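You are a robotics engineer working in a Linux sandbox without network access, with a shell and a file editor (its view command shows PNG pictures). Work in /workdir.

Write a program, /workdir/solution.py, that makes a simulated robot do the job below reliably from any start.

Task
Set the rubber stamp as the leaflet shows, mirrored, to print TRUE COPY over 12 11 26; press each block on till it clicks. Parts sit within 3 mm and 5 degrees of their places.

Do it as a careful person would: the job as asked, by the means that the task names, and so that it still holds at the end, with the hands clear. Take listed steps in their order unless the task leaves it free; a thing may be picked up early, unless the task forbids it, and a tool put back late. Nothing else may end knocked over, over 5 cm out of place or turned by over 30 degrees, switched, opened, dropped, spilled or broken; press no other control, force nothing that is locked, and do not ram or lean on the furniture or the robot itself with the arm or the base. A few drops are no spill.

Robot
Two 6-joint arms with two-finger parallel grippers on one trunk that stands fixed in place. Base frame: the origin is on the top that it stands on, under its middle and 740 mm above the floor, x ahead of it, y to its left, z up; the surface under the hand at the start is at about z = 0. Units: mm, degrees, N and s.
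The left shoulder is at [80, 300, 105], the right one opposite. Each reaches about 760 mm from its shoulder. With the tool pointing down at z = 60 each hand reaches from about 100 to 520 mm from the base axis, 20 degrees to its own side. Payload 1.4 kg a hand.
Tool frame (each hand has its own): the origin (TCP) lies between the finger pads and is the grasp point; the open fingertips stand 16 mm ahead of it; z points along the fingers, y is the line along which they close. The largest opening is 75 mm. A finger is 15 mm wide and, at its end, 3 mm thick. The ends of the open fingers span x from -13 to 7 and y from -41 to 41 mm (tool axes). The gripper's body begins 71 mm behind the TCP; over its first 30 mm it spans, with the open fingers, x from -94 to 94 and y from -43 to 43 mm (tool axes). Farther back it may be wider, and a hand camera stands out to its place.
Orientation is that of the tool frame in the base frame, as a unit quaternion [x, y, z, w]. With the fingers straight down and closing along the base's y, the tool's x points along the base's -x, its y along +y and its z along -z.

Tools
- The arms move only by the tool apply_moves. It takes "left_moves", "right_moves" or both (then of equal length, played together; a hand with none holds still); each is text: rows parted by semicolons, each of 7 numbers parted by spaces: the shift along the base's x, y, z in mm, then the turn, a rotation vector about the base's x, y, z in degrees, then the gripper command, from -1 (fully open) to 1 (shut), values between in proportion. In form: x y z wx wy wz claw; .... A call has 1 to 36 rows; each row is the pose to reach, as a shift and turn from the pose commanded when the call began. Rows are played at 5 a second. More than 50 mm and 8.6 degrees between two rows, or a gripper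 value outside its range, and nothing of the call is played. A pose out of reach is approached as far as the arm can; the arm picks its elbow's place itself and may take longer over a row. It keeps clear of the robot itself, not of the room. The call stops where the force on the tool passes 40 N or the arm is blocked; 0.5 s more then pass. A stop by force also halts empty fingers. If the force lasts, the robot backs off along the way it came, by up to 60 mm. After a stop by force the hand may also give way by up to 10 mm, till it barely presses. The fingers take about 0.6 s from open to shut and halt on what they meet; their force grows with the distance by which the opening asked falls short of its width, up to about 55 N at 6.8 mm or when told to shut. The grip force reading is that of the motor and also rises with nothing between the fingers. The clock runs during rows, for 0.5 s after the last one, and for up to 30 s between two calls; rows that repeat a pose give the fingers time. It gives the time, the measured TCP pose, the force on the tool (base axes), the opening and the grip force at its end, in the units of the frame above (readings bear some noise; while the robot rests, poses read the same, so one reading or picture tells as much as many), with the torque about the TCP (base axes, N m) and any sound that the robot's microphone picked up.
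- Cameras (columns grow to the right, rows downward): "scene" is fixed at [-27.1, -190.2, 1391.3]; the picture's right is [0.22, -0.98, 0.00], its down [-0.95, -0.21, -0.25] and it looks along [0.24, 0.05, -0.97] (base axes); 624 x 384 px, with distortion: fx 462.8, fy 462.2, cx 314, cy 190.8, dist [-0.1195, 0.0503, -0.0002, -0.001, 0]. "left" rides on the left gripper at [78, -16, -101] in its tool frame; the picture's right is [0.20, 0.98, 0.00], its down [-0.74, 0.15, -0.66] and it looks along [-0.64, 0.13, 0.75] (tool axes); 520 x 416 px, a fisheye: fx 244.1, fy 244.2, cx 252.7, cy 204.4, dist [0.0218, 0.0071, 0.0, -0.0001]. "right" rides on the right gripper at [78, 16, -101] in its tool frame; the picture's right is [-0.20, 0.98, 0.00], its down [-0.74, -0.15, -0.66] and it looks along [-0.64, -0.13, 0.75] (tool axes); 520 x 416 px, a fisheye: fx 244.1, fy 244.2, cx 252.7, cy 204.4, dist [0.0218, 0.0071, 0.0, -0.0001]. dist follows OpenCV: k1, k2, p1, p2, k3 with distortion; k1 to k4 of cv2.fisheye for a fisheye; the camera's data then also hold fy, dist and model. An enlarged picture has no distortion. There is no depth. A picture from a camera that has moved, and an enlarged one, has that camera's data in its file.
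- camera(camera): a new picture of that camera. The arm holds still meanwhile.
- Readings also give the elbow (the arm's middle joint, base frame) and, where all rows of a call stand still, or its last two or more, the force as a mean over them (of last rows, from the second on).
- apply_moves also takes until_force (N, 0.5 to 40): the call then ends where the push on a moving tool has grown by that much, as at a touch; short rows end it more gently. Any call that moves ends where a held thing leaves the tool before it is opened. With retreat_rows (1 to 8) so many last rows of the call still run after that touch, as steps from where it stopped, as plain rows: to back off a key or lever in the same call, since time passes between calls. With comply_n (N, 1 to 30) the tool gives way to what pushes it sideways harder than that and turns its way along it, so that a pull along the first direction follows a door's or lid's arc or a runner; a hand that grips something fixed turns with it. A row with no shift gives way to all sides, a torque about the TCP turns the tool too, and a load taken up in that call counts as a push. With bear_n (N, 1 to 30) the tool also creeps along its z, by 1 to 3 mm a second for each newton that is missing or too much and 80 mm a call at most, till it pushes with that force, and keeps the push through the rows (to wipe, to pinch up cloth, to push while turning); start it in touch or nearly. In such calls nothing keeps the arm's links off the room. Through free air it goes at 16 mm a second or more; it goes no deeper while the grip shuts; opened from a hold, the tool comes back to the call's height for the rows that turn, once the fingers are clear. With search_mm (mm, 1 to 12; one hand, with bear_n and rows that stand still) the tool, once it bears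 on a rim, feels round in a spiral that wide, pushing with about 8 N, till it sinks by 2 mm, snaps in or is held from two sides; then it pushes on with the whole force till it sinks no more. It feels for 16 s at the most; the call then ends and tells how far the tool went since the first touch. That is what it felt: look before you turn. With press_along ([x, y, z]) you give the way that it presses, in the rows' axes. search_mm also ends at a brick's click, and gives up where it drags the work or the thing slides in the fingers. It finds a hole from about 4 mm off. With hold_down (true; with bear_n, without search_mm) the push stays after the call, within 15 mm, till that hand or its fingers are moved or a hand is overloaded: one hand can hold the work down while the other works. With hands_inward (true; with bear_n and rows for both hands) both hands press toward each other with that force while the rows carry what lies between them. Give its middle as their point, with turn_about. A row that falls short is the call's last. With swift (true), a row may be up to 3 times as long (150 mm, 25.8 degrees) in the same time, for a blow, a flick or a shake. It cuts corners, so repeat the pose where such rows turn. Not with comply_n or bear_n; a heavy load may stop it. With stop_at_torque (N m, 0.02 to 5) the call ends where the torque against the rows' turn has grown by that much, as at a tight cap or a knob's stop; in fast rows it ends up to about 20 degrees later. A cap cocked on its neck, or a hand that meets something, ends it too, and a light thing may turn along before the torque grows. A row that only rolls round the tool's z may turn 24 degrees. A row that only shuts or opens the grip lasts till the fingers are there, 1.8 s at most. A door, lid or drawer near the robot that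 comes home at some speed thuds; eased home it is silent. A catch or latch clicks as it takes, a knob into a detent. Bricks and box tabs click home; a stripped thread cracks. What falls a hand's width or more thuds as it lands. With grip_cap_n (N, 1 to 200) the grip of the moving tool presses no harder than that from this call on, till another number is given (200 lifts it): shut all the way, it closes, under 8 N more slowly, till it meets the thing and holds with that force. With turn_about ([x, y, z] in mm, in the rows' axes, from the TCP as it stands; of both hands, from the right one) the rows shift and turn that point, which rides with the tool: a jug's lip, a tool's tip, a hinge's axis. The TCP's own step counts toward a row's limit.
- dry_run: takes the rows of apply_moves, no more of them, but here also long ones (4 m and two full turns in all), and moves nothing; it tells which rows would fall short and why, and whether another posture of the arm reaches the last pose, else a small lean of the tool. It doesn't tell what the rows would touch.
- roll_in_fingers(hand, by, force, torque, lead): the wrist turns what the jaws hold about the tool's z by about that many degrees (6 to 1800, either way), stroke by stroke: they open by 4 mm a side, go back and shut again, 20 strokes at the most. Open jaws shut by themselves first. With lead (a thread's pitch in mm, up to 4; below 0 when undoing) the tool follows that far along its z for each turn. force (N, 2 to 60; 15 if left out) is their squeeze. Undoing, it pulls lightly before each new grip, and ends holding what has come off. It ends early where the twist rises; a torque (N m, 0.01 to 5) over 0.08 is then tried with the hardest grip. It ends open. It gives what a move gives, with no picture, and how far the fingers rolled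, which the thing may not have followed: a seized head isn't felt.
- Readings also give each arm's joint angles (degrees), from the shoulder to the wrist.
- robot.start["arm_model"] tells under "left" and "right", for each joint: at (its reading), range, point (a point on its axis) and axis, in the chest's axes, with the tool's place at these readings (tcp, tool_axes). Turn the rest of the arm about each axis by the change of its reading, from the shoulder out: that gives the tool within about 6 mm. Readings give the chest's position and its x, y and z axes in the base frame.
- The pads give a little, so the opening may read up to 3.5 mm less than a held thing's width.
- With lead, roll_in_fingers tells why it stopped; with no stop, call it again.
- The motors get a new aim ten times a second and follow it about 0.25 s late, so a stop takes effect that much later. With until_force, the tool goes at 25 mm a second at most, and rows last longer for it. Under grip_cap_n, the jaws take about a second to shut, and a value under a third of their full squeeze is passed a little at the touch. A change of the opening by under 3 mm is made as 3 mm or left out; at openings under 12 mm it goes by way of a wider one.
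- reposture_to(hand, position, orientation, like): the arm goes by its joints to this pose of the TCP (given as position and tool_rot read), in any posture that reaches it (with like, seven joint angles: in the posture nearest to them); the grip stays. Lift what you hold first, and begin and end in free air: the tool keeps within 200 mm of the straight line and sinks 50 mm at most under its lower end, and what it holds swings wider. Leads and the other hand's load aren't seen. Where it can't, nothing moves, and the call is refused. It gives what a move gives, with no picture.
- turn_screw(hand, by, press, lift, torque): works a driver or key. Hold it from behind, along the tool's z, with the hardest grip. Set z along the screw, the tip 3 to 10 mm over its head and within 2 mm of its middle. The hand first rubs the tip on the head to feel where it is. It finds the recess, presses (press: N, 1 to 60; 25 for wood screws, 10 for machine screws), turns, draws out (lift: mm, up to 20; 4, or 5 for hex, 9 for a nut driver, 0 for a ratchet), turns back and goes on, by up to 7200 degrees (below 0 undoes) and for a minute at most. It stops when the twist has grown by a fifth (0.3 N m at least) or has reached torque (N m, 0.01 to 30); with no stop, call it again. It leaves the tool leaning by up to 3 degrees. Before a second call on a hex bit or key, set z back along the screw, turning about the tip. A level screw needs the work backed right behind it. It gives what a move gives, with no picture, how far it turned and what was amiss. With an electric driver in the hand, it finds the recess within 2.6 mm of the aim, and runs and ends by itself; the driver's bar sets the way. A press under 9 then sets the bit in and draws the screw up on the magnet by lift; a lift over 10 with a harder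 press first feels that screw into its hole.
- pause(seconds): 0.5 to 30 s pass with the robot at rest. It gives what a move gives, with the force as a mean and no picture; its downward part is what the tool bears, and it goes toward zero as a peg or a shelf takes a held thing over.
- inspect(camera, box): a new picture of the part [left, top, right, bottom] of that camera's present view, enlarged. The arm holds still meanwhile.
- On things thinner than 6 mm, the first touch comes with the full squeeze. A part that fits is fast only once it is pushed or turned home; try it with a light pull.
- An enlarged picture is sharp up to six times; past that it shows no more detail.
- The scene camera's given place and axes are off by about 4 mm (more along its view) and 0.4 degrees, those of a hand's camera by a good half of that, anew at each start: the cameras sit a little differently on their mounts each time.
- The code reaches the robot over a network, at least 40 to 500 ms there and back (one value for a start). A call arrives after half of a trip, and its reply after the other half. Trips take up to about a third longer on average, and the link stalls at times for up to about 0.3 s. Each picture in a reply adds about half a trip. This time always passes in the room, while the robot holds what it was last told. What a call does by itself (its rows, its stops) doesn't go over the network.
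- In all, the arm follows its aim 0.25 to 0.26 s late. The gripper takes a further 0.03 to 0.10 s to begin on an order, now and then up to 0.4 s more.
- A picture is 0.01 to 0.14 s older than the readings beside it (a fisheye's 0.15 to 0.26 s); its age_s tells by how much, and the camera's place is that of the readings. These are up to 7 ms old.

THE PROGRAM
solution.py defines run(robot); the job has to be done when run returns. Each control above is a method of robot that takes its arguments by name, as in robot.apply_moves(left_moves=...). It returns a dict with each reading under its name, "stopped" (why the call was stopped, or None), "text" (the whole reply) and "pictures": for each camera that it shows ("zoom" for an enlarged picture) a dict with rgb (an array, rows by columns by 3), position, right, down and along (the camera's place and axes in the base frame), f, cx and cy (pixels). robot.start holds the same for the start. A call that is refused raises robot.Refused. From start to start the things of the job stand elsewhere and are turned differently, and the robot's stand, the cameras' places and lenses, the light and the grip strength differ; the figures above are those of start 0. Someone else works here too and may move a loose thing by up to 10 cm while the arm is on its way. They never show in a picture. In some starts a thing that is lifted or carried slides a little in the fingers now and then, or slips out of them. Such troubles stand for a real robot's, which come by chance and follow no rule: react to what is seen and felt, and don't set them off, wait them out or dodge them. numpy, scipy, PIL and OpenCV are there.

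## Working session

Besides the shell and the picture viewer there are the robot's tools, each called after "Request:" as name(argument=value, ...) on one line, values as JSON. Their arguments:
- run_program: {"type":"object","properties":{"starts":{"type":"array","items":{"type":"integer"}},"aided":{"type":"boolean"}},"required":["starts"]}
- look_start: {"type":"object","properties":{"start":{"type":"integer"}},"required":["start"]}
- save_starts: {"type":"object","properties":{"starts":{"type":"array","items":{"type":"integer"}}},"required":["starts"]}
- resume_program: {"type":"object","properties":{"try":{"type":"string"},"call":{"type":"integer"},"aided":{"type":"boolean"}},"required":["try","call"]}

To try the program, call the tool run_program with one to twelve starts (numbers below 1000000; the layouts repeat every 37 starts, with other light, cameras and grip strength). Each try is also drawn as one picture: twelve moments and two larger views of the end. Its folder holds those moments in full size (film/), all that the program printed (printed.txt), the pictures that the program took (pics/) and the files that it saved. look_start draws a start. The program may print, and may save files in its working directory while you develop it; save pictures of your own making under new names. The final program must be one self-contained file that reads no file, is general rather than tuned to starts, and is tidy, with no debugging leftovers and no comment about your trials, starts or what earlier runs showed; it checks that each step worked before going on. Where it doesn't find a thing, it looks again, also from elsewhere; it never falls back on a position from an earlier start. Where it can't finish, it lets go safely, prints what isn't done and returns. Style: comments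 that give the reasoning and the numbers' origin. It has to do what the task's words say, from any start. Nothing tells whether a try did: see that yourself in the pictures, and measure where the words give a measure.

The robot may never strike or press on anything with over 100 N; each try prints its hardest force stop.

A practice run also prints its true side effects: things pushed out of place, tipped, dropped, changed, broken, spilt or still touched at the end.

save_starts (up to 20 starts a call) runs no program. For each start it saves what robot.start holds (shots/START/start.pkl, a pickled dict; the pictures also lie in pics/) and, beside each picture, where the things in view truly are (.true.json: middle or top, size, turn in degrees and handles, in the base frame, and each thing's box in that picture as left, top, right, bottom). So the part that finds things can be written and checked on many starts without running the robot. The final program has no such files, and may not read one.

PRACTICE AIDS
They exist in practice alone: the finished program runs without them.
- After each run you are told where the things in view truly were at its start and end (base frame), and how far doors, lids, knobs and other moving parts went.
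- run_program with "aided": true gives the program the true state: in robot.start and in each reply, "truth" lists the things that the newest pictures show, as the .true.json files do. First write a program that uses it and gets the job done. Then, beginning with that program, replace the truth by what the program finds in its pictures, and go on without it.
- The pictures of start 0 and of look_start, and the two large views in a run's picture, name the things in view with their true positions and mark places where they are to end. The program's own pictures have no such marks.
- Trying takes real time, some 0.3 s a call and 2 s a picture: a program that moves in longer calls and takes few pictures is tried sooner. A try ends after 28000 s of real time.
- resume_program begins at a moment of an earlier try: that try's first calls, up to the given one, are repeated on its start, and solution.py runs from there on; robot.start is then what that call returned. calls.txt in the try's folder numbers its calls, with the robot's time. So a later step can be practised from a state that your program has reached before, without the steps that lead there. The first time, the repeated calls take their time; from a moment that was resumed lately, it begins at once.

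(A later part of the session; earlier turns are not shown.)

View /tmp/m.png

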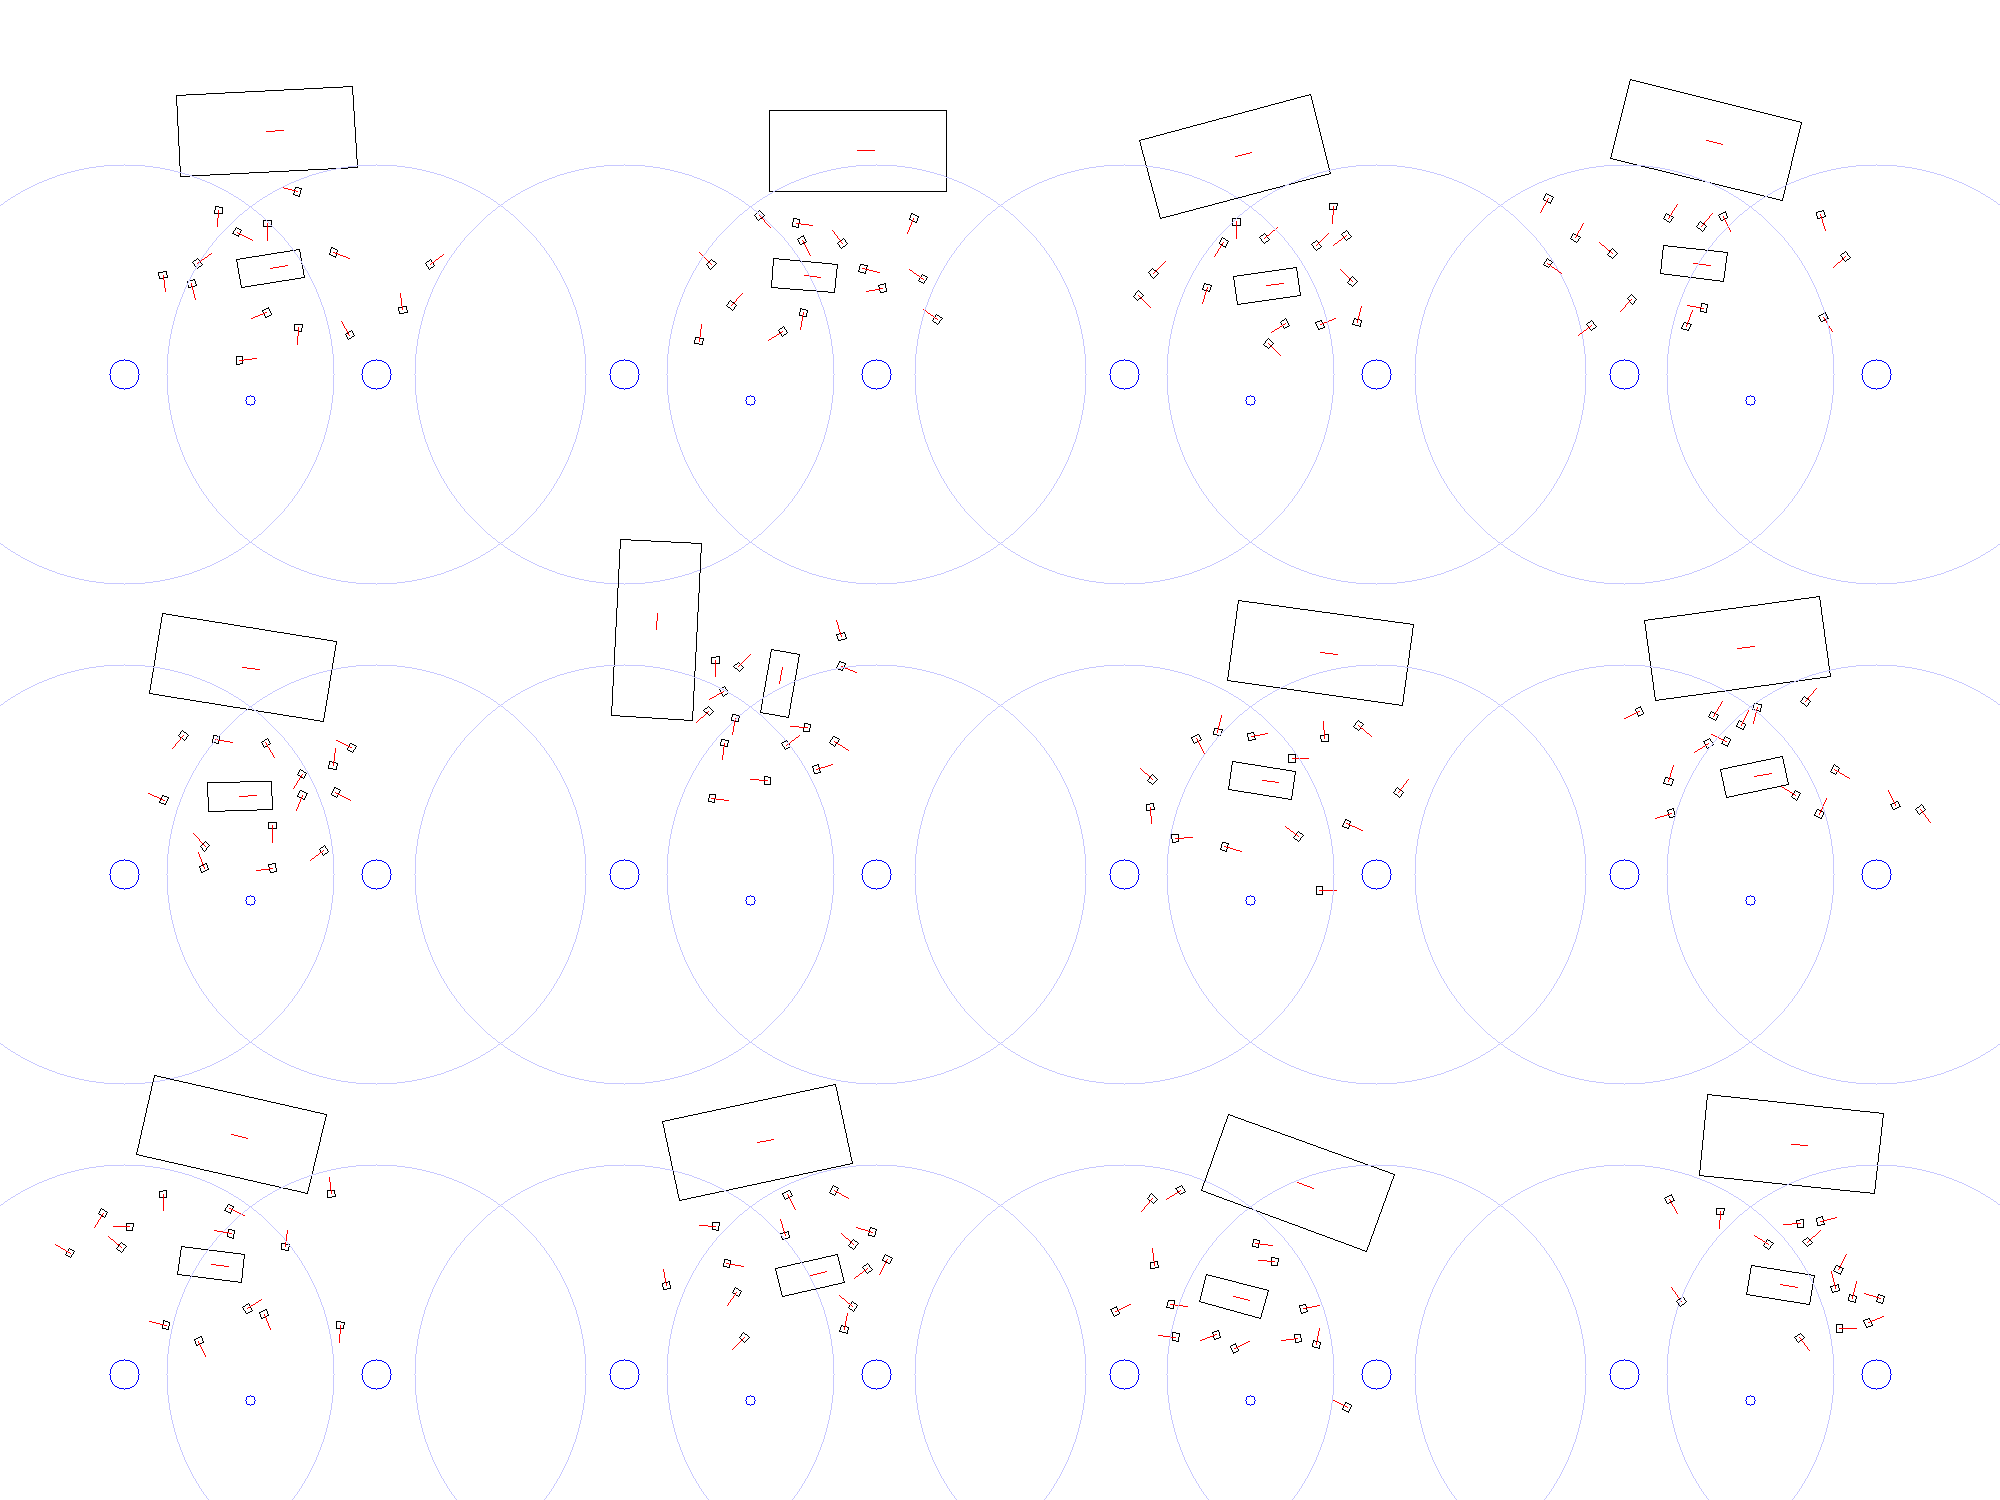

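Request:
save_starts(starts=[12,13,14,15,16,17,18,19,20,21,22,23])

```text
shots/12: start.pkl, pics/000_scene.true.json, pics/000_right.true.json, pics/000_left.true.json
shots/13: start.pkl, pics/000_scene.true.json, pics/000_right.true.json, pics/000_left.true.json
shots/14: start.pkl, pics/000_scene.true.json, pics/000_right.true.json, pics/000_left.true.json
shots/15: start.pkl, pics/000_scene.true.json, pics/000_right.true.json, pics/000_left.true.json
shots/16: start.pkl, pics/000_scene.true.json, pics/000_right.true.json, pics/000_left.true.json
shots/17: start.pkl, pics/000_scene.true.json, pics/000_right.true.json, pics/000_left.true.json
shots/18: start.pkl, pics/000_scene.true.json, pics/000_right.true.json, pics/000_left.true.json
shots/19: start.pkl, pics/000_scene.true.json, pics/000_right.true.json, pics/000_left.true.json
shots/20: start.pkl, pics/000_scene.true.json, pics/000_right.true.json, pics/000_left.true.json
shots/21: start.pkl, pics/000_scene.true.json, pics/000_right.true.json, pics/000_left.true.json
shots/22: start.pkl, pics/000_scene.true.json, pics/000_right.true.json, pics/000_left.true.json
shots/23: start.pkl, pics/000_scene.true.json, pics/000_right.true.json, pics/000_left.true.json
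```

```bash
cd /workdir; python3 - <<'E'
import json,pickle,numpy as np
np.set_printoptions(precision=0,suppress=True,linewidth=200)
for s in range(24):
    st=pickle.load(open(f'shots/{s}/start.pkl','rb'))
    d=json.load(open(f'shots/{s}/pics/000_scene.true.json'))
    m=[t for t in d['things'] if 'mount' in t['name']][0]
    l=[t for t in d['things'] if 'leaf' in t['name']][0]
    out=[]
    for t in d['things']:
        if 'block' not in t['name']: continue
        c=np.array(t['centre'][:2]);r=[np.linalg.norm(c-[60,y]) for y in (300,-300)]
        if min(r)<170 or min(r)>480 or c[0]<90 or t['tilt']!=90: out.append((c.tolist(),np.round(r).tolist(),t['tilt']))
    print(s,len(d['things']),m['centre'][:2],m['yaw'],l['centre'][:2],l['yaw'],st['pictures']['scene']['position'],out)
from PIL import Image
W=Image.new('RGB',(624*3,384*4))
for s in range(12):
    W.paste(Image.open(f'shots/{s+12}/pics/000_scene.png'),(624*(s%3),384*(s//3)))
W.save('/tmp/m.png')
E
```

```text
0 16 [314.0, -49.0] -81.0 [640.0, -40.0] -87.0 [ -27. -190. 1391.] [([215.0, -364.0], [682.0, 168.0], 90), ([154.0, -238.0], [546.0, 113.0], 90)]
1 16 [296.0, -129.0] -95.0 [593.0, -257.0] -90.0 [-255.  415.  814.] []
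2 16 [272.0, -40.0] -82.0 [579.0, 35.0] -75.0 [-101. -123.  973.] [([184.0, -255.0], [569.0, 132.0], 90)]
3 16 [326.0, 134.0] -97.0 [619.0, 104.0] -104.0 [-149. -389.  905.] [([177.0, 377.0], [140.0, 687.0], 90)]
4 16 [247.0, 24.0] -89.0 [554.0, 17.0] -99.0 [-317. -398.  811.] [([76.0, 109.0], [192.0, 409.0], 90), ([118.0, -176.0], [480.0, 137.0], 90), ([76.0, -54.0], [354.0, 247.0], 90)]
5 16 [515.0, -71.0] -10.0 [643.0, 223.0] -3.0 [1097. -377.  780.] [([555.0, 27.0], [565.0, 593.0], 90), ([557.0, -217.0], [717.0, 504.0], 90), ([628.0, -218.0], [769.0, 574.0], 90), ([571.0, 82.0], [556.0, 638.0], 90), ([497.0, 62.0], [498.0, 567.0], 90)]
6 16 [285.0, -29.0] -99.0 [589.0, -168.0] -98.0 [-202.  435.  926.] [([22.0, -166.0], [468.0, 139.0], 90), ([181.0, -230.0], [544.0, 140.0], 90), ([147.0, 178.0], [150.0, 486.0], 90)]
7 16 [293.0, -11.0] -78.0 [599.0, 30.0] -82.0 [-296.  306.  866.] [([459.0, -17.0], [510.0, 489.0], 90)]
8 16 [323.0, 92.0] -97.0 [632.0, 45.0] -103.0 [-364. -275.  691.] [([178.0, 200.0], [155.0, 514.0], 90), ([178.0, -215.0], [528.0, 145.0], 90)]
9 16 [296.0, -143.0] -77.0 [613.0, -18.0] -78.0 [-307.  345.  674.] [([168.0, -224.0], [535.0, 132.0], 90)]
10 16 [247.0, 39.0] -105.0 [517.0, -114.0] -110.0 [-473. -265.  742.] [([211.0, 321.0], [152.0, 639.0], 90), ([150.0, 177.0], [152.0, 485.0], 90), ([-18.0, -231.0], [537.0, 104.0], 90), ([132.0, -158.0], [464.0, 159.0], 90)]
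11 16 [274.0, -73.0] -99.0 [609.0, -98.0] -96.0 [  38.   60. 1018.] [([184.0, -281.0], [594.0, 125.0], 90), ([170.0, -213.0], [525.0, 140.0], 90)]
12 14 [283.0, -129.0] -92.0 [588.0, -226.0] -94.0 [ -432. -1091.   685.] [([202.0, -210.0], [529.0, 168.0], 90)]
13 16 [281.0, 16.0] -84.0 [597.0, 74.0] -82.0 [-170.  256.  893.] [([186.0, 199.0], [161.0, 515.0], 90)]
14 15 [225.0, -21.0] -93.0 [527.0, -100.0] -89.0 [-172.  543.  849.] [([82.0, 51.0], [250.0, 352.0], 90), ([106.0, -175.0], [477.0, 133.0], 90), ([58.0, -64.0], [364.0, 236.0], 90), ([80.0, -134.0], [434.0, 167.0], 90)]
15 16 [290.0, -50.0] -77.0 [585.0, 29.0] -81.0 [-141.  315.  826.] [([132.0, 158.0], [159.0, 464.0], 90), ([52.0, 67.0], [233.0, 367.0], 90), ([190.0, -329.0], [642.0, 133.0], 90), ([194.0, -217.0], [534.0, 158.0], 90)]
16 16 [267.0, -83.0] -86.0 [568.0, -64.0] -89.0 [-291.  356.  866.] [([70.0, 23.0], [277.0, 323.0], 90), ([178.0, -289.0], [601.0, 119.0], 90)]
17 16 [268.0, 2.0] -98.0 [567.0, -149.0] -92.0 [ -76.  -19. 1058.] [([147.0, 289.0], [88.0, 595.0], 90), ([208.0, -272.0], [591.0, 151.0], 90)]
18 16 [422.0, 184.0] -144.0 [678.0, -11.0] -140.0 [-675.  225.  893.] [([541.0, 142.0], [506.0, 653.0], 90), ([644.0, 314.0], [584.0, 847.0], 90), ([574.0, 383.0], [521.0, 855.0], 90), ([571.0, 462.0], [536.0, 917.0], 90)]
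19 16 [311.0, -3.0] -78.0 [621.0, -13.0] -76.0 [-359.  348.  709.] [([458.0, 11.0], [492.0, 505.0], 90), ([209.0, -220.0], [541.0, 169.0], 90)]
20 16 [264.0, -15.0] -90.0 [560.0, 48.0] -95.0 [-51.  34. 995.] [([214.0, -298.0], [618.0, 154.0], 90), ([156.0, -238.0], [546.0, 114.0], 90)]
21 15 [302.0, -23.0] -101.0 [632.0, -102.0] -100.0 [ -12.  848. 1090.] [([187.0, -250.0], [564.0, 136.0], 90)]
22 16 [297.0, -63.0] -92.0 [620.0, -180.0] -87.0 [-178.  597.  714.] [([167.0, -399.0], [707.0, 146.0], 90), ([143.0, -243.0], [549.0, 101.0], 90)]
23 16 [312.0, 75.0] -105.0 [568.0, -90.0] -113.0 [-245. -151.  843.] [([108.0, -187.0], [489.0, 123.0], 90), ([181.0, -256.0], [569.0, 129.0], 90)]
```

View /tmp/m.png

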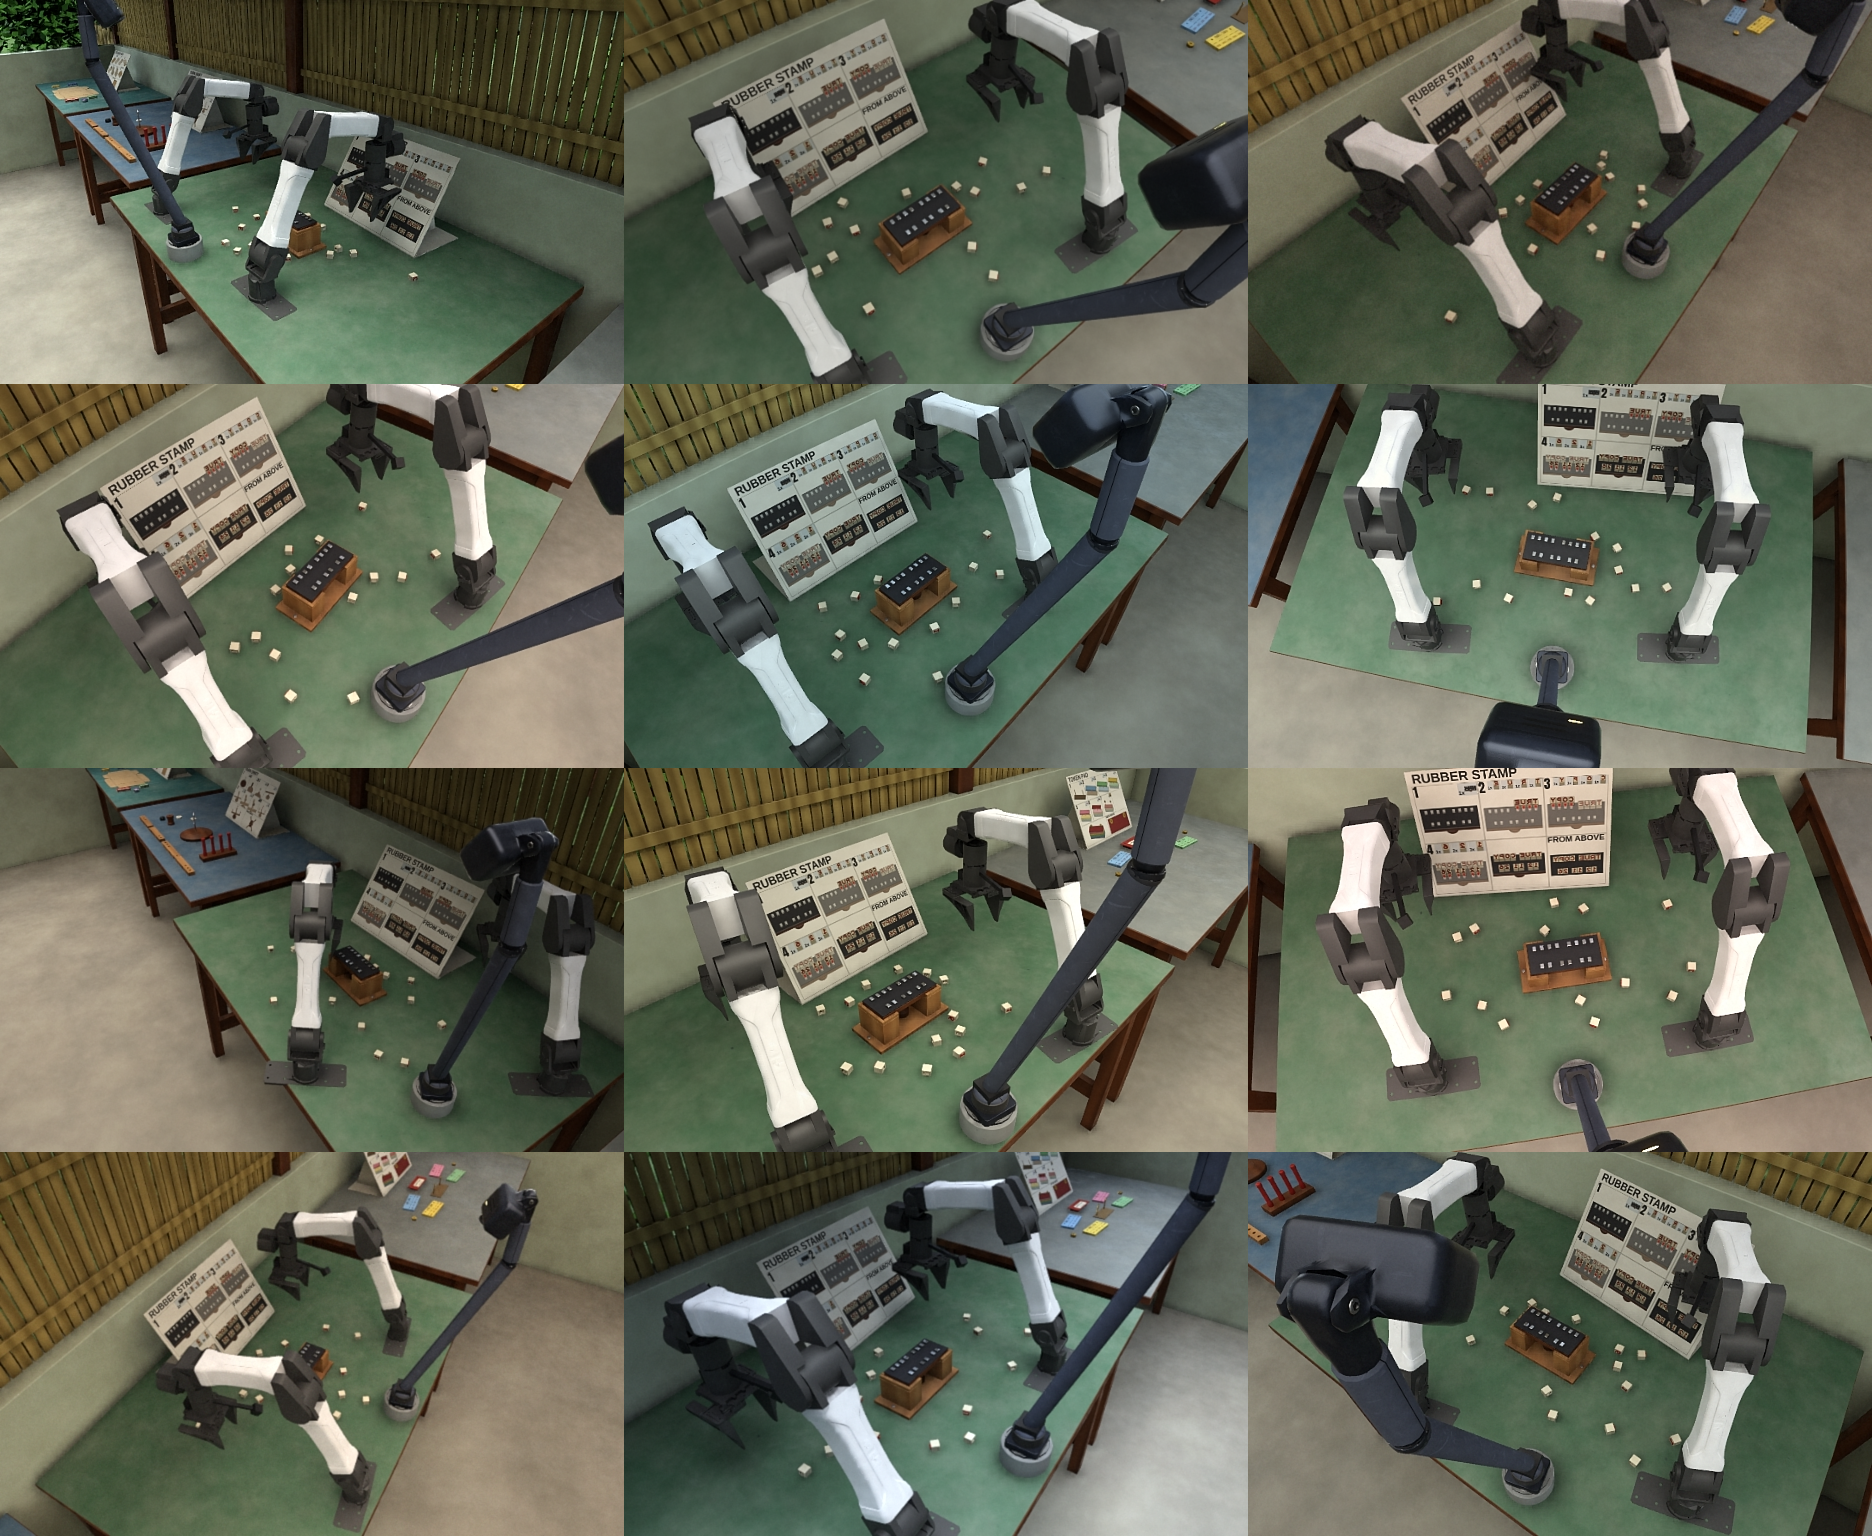

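```bash
mkdir -p /workdir/dev; cd /workdir/dev; cat > base0.py <<'E'
import math, pickle, time
import numpy as np, cv2
from scipy.spatial.transform import Rotation
np.set_printoptions(precision=2,suppress=True,linewidth=200)
def rot(v): return Rotation.from_rotvec(np.asarray(v,float),degrees=True).as_matrix()
def rotvec(R): return Rotation.from_matrix(R).as_rotvec(degrees=True)
def pose(R=None,p=(0,0,0)):
    T=np.eye(4); T[:3,3]=p
    if R is not None: T[:3,:3]=R
    return T
def inv(T): return pose(T[:3,:3].T,-T[:3,:3].T@T[:3,3])
DOWN=np.diag([-1.,1,-1])
MIR=np.diag([1.,-1,1,1])
LO=np.array([-148,-88,2,-88,2,-118.]);HI=np.array([173,118,175,88,178,118.])
def fk(side,q):
    A=rot([0,0,q[0]]); s=np.array([60,-300,105.])+A@[20,0,0]
    e=s+A@rot([0,q[1],0])@[0,0,264.0]
    j4=e+A@rot([0,q[1]+q[2]-103.77,0])@[252.2,0,0]
    B=A@rot([0,q[1]+q[2]+q[3]-180,0]); w=j4+B@[0,0,-74.0]
    R=B@rot([90-q[4],0,0])@DOWN@rot([0,0,q[5]])
    T=pose(R,w+R@[44,0,166.3])
    return MIR@T@MIR if side=='left' else T
def ik(side,T):
    if side=='left': T=MIR@T@MIR
    R=T[:3,:3]; w=T[:3,3]-R@[44,0,166.3]-[60,-300,105]
    q1=math.degrees(math.atan2(w[1],w[0])); A=rot([0,0,q1]); z=A.T@R[:,2]
    q5=90-math.degrees(math.asin(np.clip(z[1],-1,1))); pitch=math.degrees(math.atan2(-z[0],-z[2]))
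    j=A.T@w-rot([0,pitch,0])@[0,0,-74]-[20,0,0]; d=math.hypot(j[0],j[2])
    if d>515 or d<30: return None
    q2=math.degrees(math.atan2(j[0],j[2])-math.acos((264**2+d*d-252.2**2)/(2*264*d)))
    q3=180-math.degrees(math.acos((264**2+252.2**2-d*d)/(2*264*252.2)))+13.77
    q4=pitch+180-q2-q3
    M=(A@rot([0,pitch,0])@rot([90-q5,0,0])@DOWN).T@R
    return np.array([q1,q2,q3,q4,q5,math.degrees(math.atan2(M[1,0],M[0,0]))])
def ok(q,m=3): return q is not None and (q>LO+m).all() and (q<HI-m).all()
class Arm:
    def __init__(s,robot,side):
        s.robot=robot;s.side=side;s.claw=-1;s.take(robot.start);s.log=[]
    def take(s,r):
        s.r=r;s.T=pose(Rotation.from_quat(r[s.side+'_tool_rot']).as_matrix(),r[s.side+'_position'])
        s.q=np.delete(r[s.side+'_joint angles'],2);s.width=r[s.side+'_width'];s.force=np.array(r[s.side+'_wrist_force'])
    def play(s,Ts,**kw):
        T0=s.T
        rows=';'.join(' '.join('%.3f'%v for v in [*(T[:3,3]-T0[:3,3]),*rotvec(T[:3,:3]@T0[:3,:3].T),s.claw]) for T in Ts)
        r=s.robot.apply_moves(**{s.side+'_moves':rows},**kw);s.take(r)
        if r['stopped']: print('STOPPED',r['stopped'])
        return r
    def line(s,T,step=30,**kw):
        d=T[:3,3]-s.T[:3,3];w=rotvec(T[:3,:3]@s.T[:3,:3].T)
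        n=int(max(1,np.ceil(np.linalg.norm(d)/step),np.ceil(np.linalg.norm(w)/7)))
        return s.play([pose(rot(w*k/n)@s.T[:3,:3],s.T[:3,3]+d*k/n) for k in range(1,n+1)],**kw)
    def joint(s,T):
        q=ik(s.side,T); assert ok(q,1),(q,T)
        for _ in range(5):
            q0=s.q;n=1
            while True:
                Ts=[fk(s.side,q0+(q-q0)*k/n) for k in range(n+1)]
                if all(np.linalg.norm(a[:3,3]-b[:3,3])<42 and np.linalg.norm(rotvec(a[:3,:3]@b[:3,:3].T))<7 for a,b in zip(Ts,Ts[1:])): break
                n+=1
            s.T=Ts[0]; r=s.play(Ts[1:21])
            if n<=20: break
        return r
    def grip(s,w,**kw):
        s.claw=1-2*w/75; return s.play([s.T,s.T],**kw)
    def snap(s,tag,box=None,cam=None):
        cam=cam or s.side
        r=s.robot.camera(camera=cam) if box is None else s.robot.inspect(camera=cam,box=[int(b) for b in box])
        p=r['pictures'][cam if box is None else 'zoom']
        s.log.append(dict(tag=tag,pic=p,T=s.T,q=s.q,width=s.width,side=s.side,truth=r.get('truth')))
        return p
    def save(s): pickle.dump(s.log,open(s.side+'_log.pkl','wb'))
def tool(p,yaw=0,tilt=0): return pose(rot([0,0,yaw])@rot([0,tilt,0])@DOWN,p)
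def project(pic,P):
    X=(np.atleast_2d(P)-pic['position'])@np.array([pic['right'],pic['down'],pic['along']]).T
    K=np.array([[pic['f'],0,pic['cx']],[0,pic.get('fy',pic['f']),pic['cy']],[0,0,1]])
    if pic.get('model')=='fisheye': return cv2.fisheye.projectPoints(X[None].astype(float),np.zeros(3),np.zeros(3),K,np.array(pic['dist']))[0][0]
    return cv2.projectPoints(X.astype(float),np.zeros(3),np.zeros(3),K,np.array(pic.get('dist',np.zeros(5)),float))[0][:,0]
E
python3 - <<'E'
from base0 import *
for s in (0,5,10):
  st=pickle.load(open(f'../shots/{s}/start.pkl','rb'))
  for side in('left','right'):
    q=np.delete(st[side+'_joint angles'],2);T=fk(side,q)
    print(T[:3,3]-st[side+'_position'],rotvec(T[:3,:3].T@Rotation.from_quat(st[side+'_tool_rot']).as_matrix()),ik(side,T)-q)
for T in [tool([450,-300,400],0,-90),tool([450,-300,400],0,-90)@pose(rot([0,0,90])),tool([314,-49,130],90),tool([314,-49,130],0),tool([314,-49,130],45),tool([314,-49,160],99),tool([314,-49,130],-45)]: print(ik('right',T))
E
cat > exp.py <<'E'
def run(robot):
    a=Arm(robot,'right'); sc=robot.start['pictures']['scene']
    def scene(tag,h=55):
        c=project(sc,(a.T@[-10,0,-90,1])[:3])[0]
        a.snap(tag,[c[0]-h*1.6,c[1]-h,c[0]+h*1.6,c[1]+h],'scene')
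    a.line(tool([380,-300,200],0,-20))
    H=tool([480,-330,400],0,-80)
    a.joint(H); scene('xup')
    a.joint(H@pose(rot([0,0,90]),[-44,44,0])); scene('yup')
    a.grip(18); scene('yup18')
    a.joint(H); scene('xup18'); a.grip(75)
    a.joint(tool([300,-200,200],0,-20))
    for yaw,p,t in [(9,[330,-49,130],0),(54,[314,-49,125],0),(99,[314,-30,125],0),(99,[320,-60,115],0),(-30,[330,-60,130],0)]:
        a.joint(tool(p,yaw,t))
        print(a.T[:3,3]-p,a.q)
        a.snap('m'); a.snap('mz',[130,70,390,330]); a.snap('mz',[190,130,330,270]); scene('s',40)
    a.save()
E
cat base0.py exp.py > ../solution.py
```

```text
[-0.07 -0.13 -0.16] [-0.15 -0.03 -0.03] [-0. -0.  0. -0.  0. -0.]
[ 0.03 -0.06  0.1 ] [-0.   -0.05  0.01] [ 0. -0.  0.  0.  0.  0.]
[ 0.03 -0.05  0.04] [ 0.01 -0.04  0.  ] [-0. -0.  0.  0.  0. -0.]
[ 0.07  0.01 -0.15] [ 0.03 -0.02 -0.08] [-0. -0.  0.  0.  0. -0.]
[ 0.2   0.   -0.08] [-0.01  0.04 -0.01] [ 0. -0.  0. -0.  0.  0.]
[ 0.06 -0.01  0.22] [0.15 0.01 0.1 ] [-0. -0.  0. -0.  0. -0.]
[  0.   -23.07 104.44   8.63  90.     0.  ]
[-11.13 -25.09 116.05  -0.96  78.87  90.  ]
[ 49.27  26.75  70.29  82.96  90.   -40.73]
[40.11 26.84 70.16 83.   90.   40.11]
[44.7  29.88 65.59 84.53 90.   -0.3 ]
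[ 50.    26.89  63.15  89.96  90.   -49.  ]
[37.64 19.56 80.45 79.99 90.   82.64]
```

Request:
run_program(starts=[0], aided=true)

```text
start 0: the program ran to its end; ended at 31 s after 36 calls; force stops 0; side effects: none; picture: runs/005_start0/film.png
truly, at the start (base frame, mm): letter t block middle [208.0, -40.0, 7.0], turned 112.0 degrees; letter r block middle [172.0, -115.0, 7.0], turned 178.0 degrees; letter u block middle [95.0, 25.0, 7.0], turned -85.0 degrees; letter e block middle [322.0, -429.0, 7.0], turned -53.0 degrees; letter c block middle [452.0, 74.0, 7.0], turned 176.0 degrees; letter o block middle [400.0, 30.0, 7.0], turned -119.0 degrees; letter p block middle [420.0, -42.0, 7.0], turned -179.0 degrees; letter y block middle [351.0, -199.0, 7.0], turned -111.0 degrees; figure one block middle [215.0, -364.0, 7.0], turned 7.0 degrees; figure two block middle [278.0, 139.0, 7.0], turned -166.0 degrees; figure one block middle [154.0, -238.0, 7.0], turned 32.0 degrees; figure one block middle [496.0, -113.0, 7.0], turned 75.0 degrees; figure two block middle [325.0, 125.0, 7.0], turned -55.0 degrees; figure six block middle [297.0, 207.0, 7.0], turned -173.0 degrees; stamp mount middle [314.0, -49.0, 51.0], turned -81.0 degrees; leaflet middle [640.0, -40.0, 133.0], turned -87.0 degrees
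truly, at the end (base frame, mm): letter t block middle [208.0, -40.0, 7.0], turned 112.0 degrees; letter r block middle [172.0, -115.0, 7.0], turned 178.0 degrees; letter u block middle [95.0, 25.0, 7.0], turned -85.0 degrees; letter e block middle [322.0, -429.0, 7.0], turned -53.0 degrees; letter c block middle [452.0, 74.0, 7.0], turned 176.0 degrees; letter o block middle [400.0, 30.0, 7.0], turned -119.0 degrees; letter p block middle [420.0, -42.0, 7.0], turned -179.0 degrees; letter y block middle [351.0, -199.0, 7.0], turned -111.0 degrees; figure one block middle [215.0, -364.0, 7.0], turned 7.0 degrees; figure two block middle [278.0, 139.0, 7.0], turned -166.0 degrees; figure one block middle [154.0, -238.0, 7.0], turned 32.0 degrees; figure one block middle [496.0, -113.0, 7.0], turned 75.0 degrees; figure two block middle [325.0, 125.0, 7.0], turned -55.0 degrees; figure six block middle [297.0, 207.0, 7.0], turned -173.0 degrees; stamp mount middle [314.0, -49.0, 51.0], turned -81.0 degrees; leaflet middle [640.0, -40.0, 133.0], turned -87.0 degrees
[-0.8 -4.  -1. ] [39.3 31.  64.1 85.5 90.5 30.2]
[-2.7  1.2 -6.1] [46.2 31.3 66.3 84.4 90.4 -7.2]
[ 1.5  0.2 -0.7] [ 51.4  29.6  67.2  83.4  89.6 -47.6]
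[-4.   2.8  2.1] [ 48.9  23.8  77.5  78.5  89.8 -50.7]
[ 0.1 -0.3 -0.1] [35.6 23.8 74.5 81.6 90.7 64.6]
```

```bash
cd /workdir; ls runs/005_start0; cd dev; cat > grid.py <<'E'
from base0 import *
def axes_grid(e,plane,off=0,col=(255,255,0)):
    im=cv2.resize(e['pic']['rgb'],None,fx=1.5,fy=1.5,interpolation=cv2.INTER_CUBIC);im=(255*(im/255.)**0.6).astype(np.uint8)
    def P(a,z):
        v=[a,off,z,1] if plane=='x' else [off,a,z,1]
        return tuple(int(round(c)) for c in (project(e['pic'],(e['T']@v)[:3])[0]+.5)*1.5-.5)
    for a in range(-100,101,20):
        for z in range(-220,21,20):
            cv2.circle(im,P(a,z),2 if a and z else 3,col if a and z else (255,0,0),-1)
    return im
L=pickle.load(open('../runs/005_start0/right_log.pkl','rb'))
ims=[axes_grid(L[0],'y'),axes_grid(L[1],'x'),axes_grid(L[2],'x'),axes_grid(L[3],'y')]
cv2.imwrite('/tmp/m.png',np.vstack([np.hstack(ims[:2]),np.hstack(ims[2:])])[...,::-1])
print(L[4]['truth'][:2])
E
python3 grid.py
```

```text
calls.txt
film
film.png
pics
printed.txt
right_log.pkl
solution.py
[{'name': 'letter t block', 'centre': [208.0, -40.0, 7.0], 'size': [15.0, 18.0, 19.0], 'yaw': 112.0, 'tilt': 90, 'foot_top_z': [0.0, 15.0]}, {'name': 'letter r block', 'centre': [172.0, -115.0, 7.0], 'size': [15.0, 18.0, 19.0], 'yaw': 178.0, 'tilt': 90, 'foot_top_z': [0.0, 15.0]}]
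```

View /tmp/m.png

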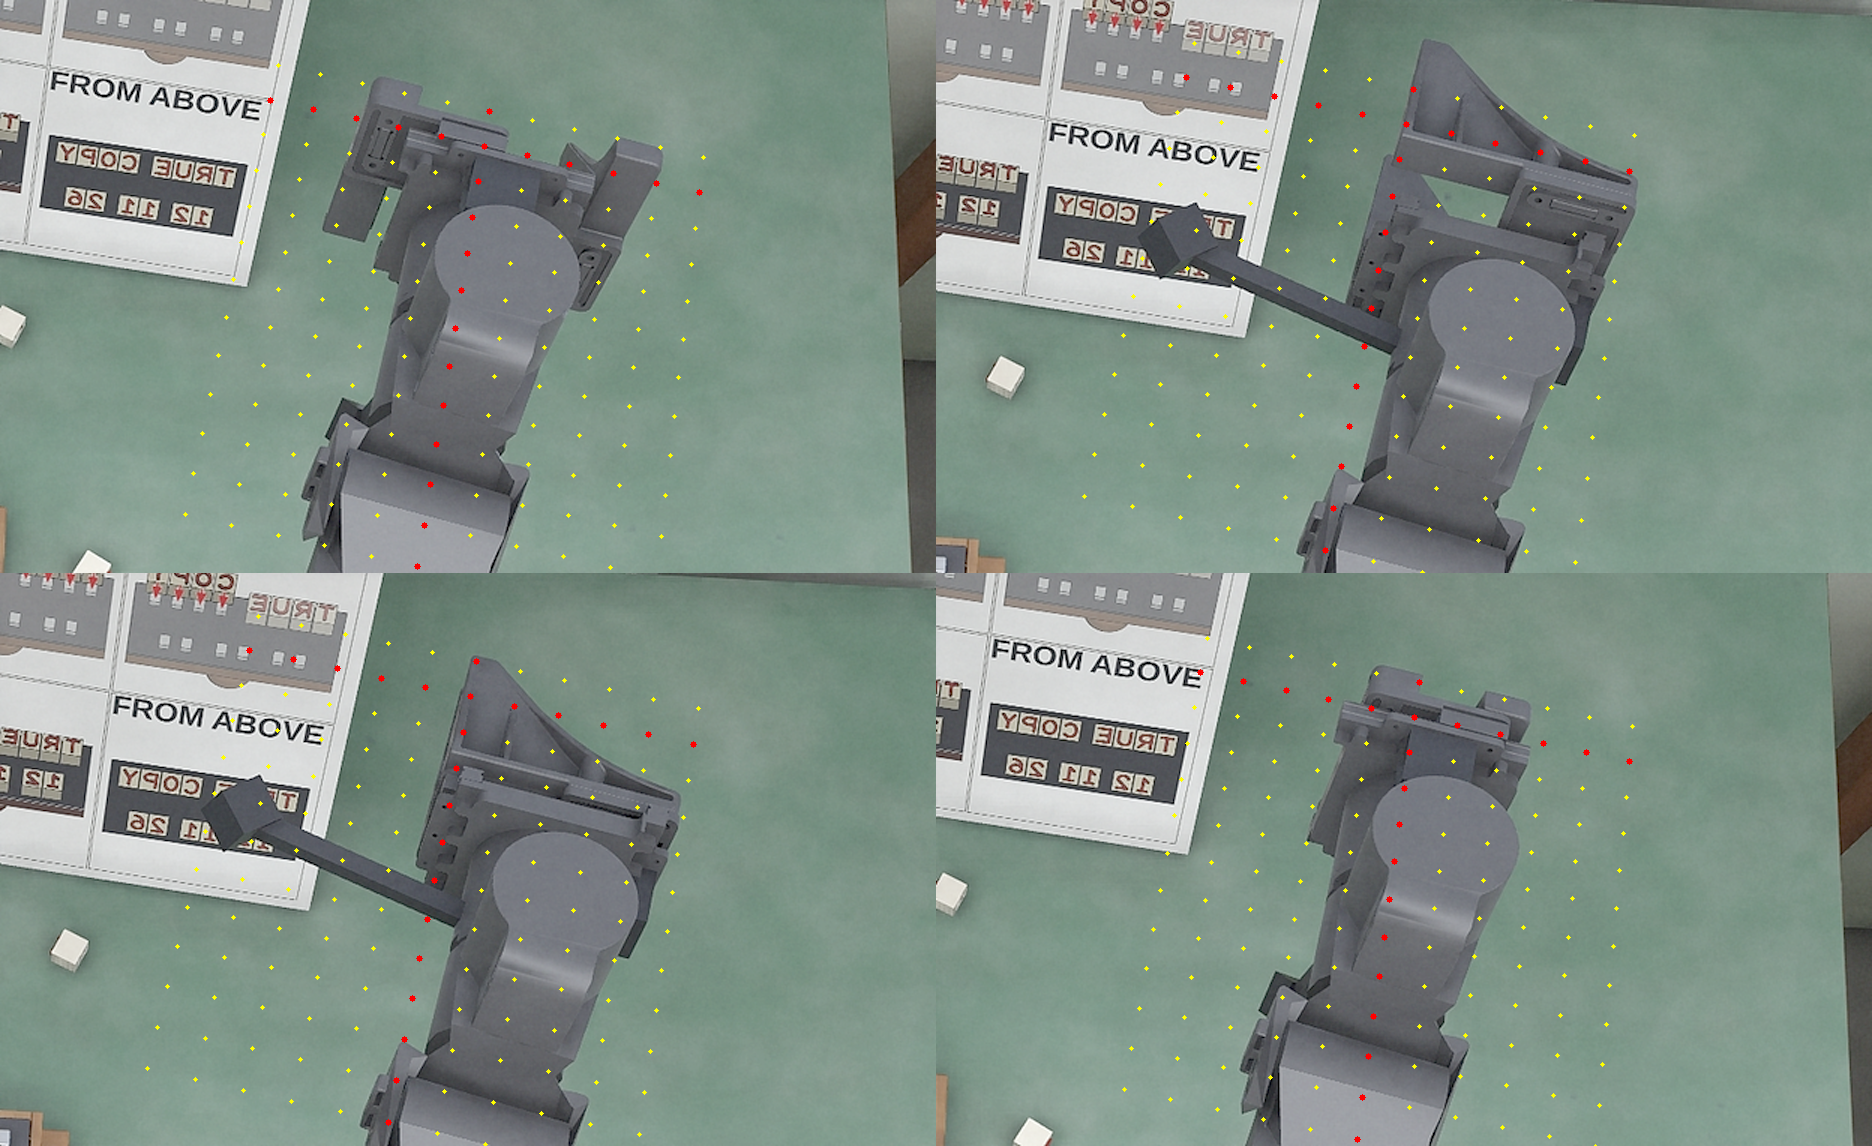

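```bash
cd /workdir/dev; cat > /tmp/a.py <<'E'
from base0 import *
L=pickle.load(open('../runs/005_start0/right_log.pkl','rb'))
ims=[cv2.resize(e['pic']['rgb'],(520,520)) if e['tag']=='mz' else np.vstack([e['pic']['rgb'],np.zeros((104,520,3),np.uint8)]) for e in L if e['tag'] in('m','mz')]
cv2.imwrite('/tmp/m.png',np.vstack([np.hstack(ims[3*k:3*k+3]) for k in (0,1,3)])[...,::-1])
for e in L[4:8]: print({k:v for k,v in e['pic'].items() if k!='rgb'},e['pic']['rgb'].shape)
E
PYTHONPATH=. python3 /tmp/a.py
```

```text
Traceback (most recent call last):
  File "/tmp/a.py", line 1, in <module>
    from base0 import *
  File "/workdir/dev/base0.py", line 2, in <module>
    import numpy as np, cv2
ModuleNotFoundError: No module named 'cv2'
```

View /tmp/m.png

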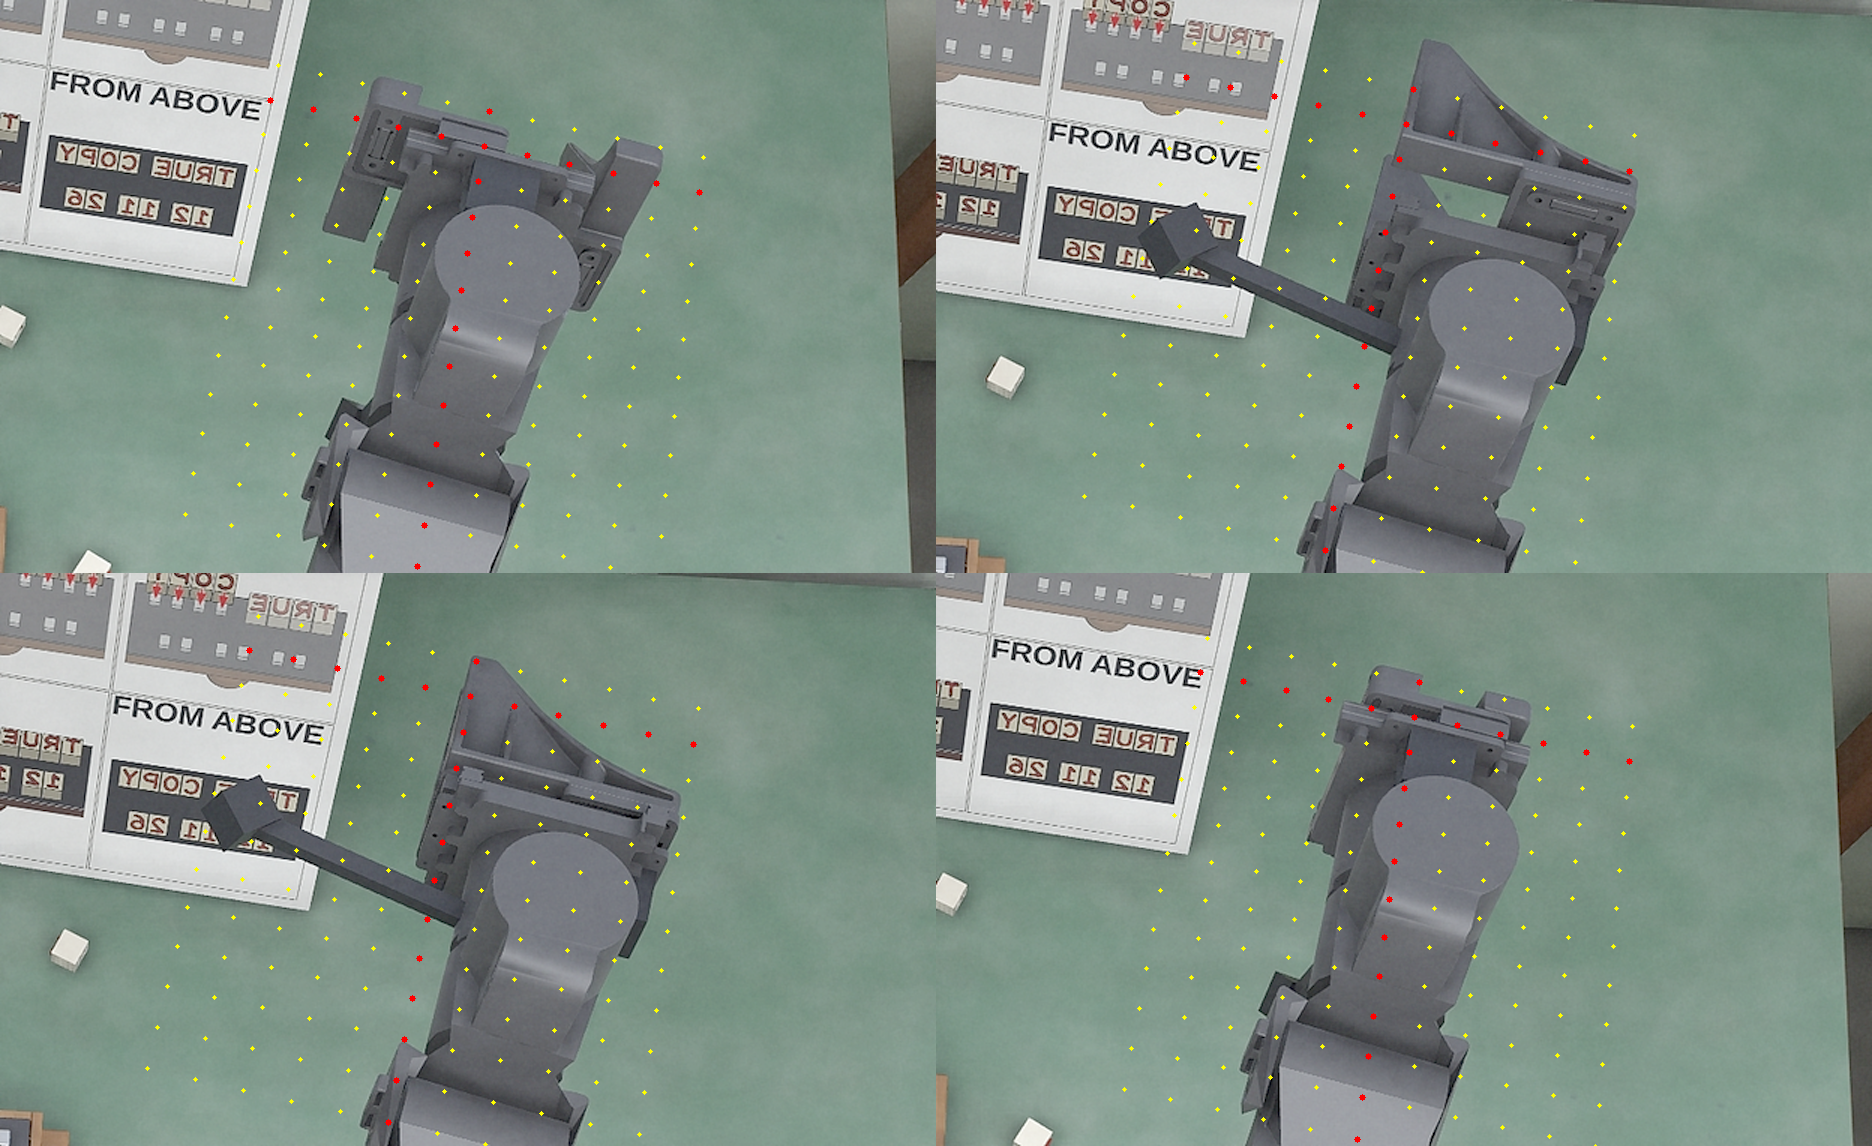

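```bash
cd /workdir/dev; python3 - < /tmp/a.py
```

```text
{'position': array([250.2, -47.9, 228.9]), 'right': array([ 0.05,  1.  , -0.01]), 'down': array([ 0.76, -0.03,  0.65]), 'along': array([ 0.65, -0.04, -0.76]), 'f': 244.1, 'cx': 252.7, 'cy': 204.4, 'fy': 244.2, 'dist': array([ 0.02,  0.01,  0.  , -0.  ]), 'model': 'fisheye', 'age_s': 0.21} (416, 520, 3)
{'position': array([250.3, -47.8, 228.7]), 'right': array([ 0.05,  1.  , -0.01]), 'down': array([ 0.76, -0.03,  0.65]), 'along': array([ 0.65, -0.04, -0.76]), 'f': 395.4, 'cx': 242.0, 'cy': 270.5, 'age_s': 0.223} (520, 520, 3)
{'position': array([250.3, -47.8, 228.7]), 'right': array([ 0.05,  1.  , -0.01]), 'down': array([ 0.76, -0.03,  0.65]), 'along': array([ 0.65, -0.04, -0.76]), 'f': 854.9, 'cx': 231.2, 'cy': 277.0, 'age_s': 0.213} (520, 520, 3)
{'position': array([ -27.1, -190.2, 1391.3]), 'right': array([ 0.22, -0.98,  0.  ]), 'down': array([-0.95, -0.21, -0.25]), 'along': array([ 0.24,  0.05, -0.97]), 'f': 2192.8, 'cx': 417.0, 'cy': 352.5, 'age_s': 0.119} (382, 624, 3)
```

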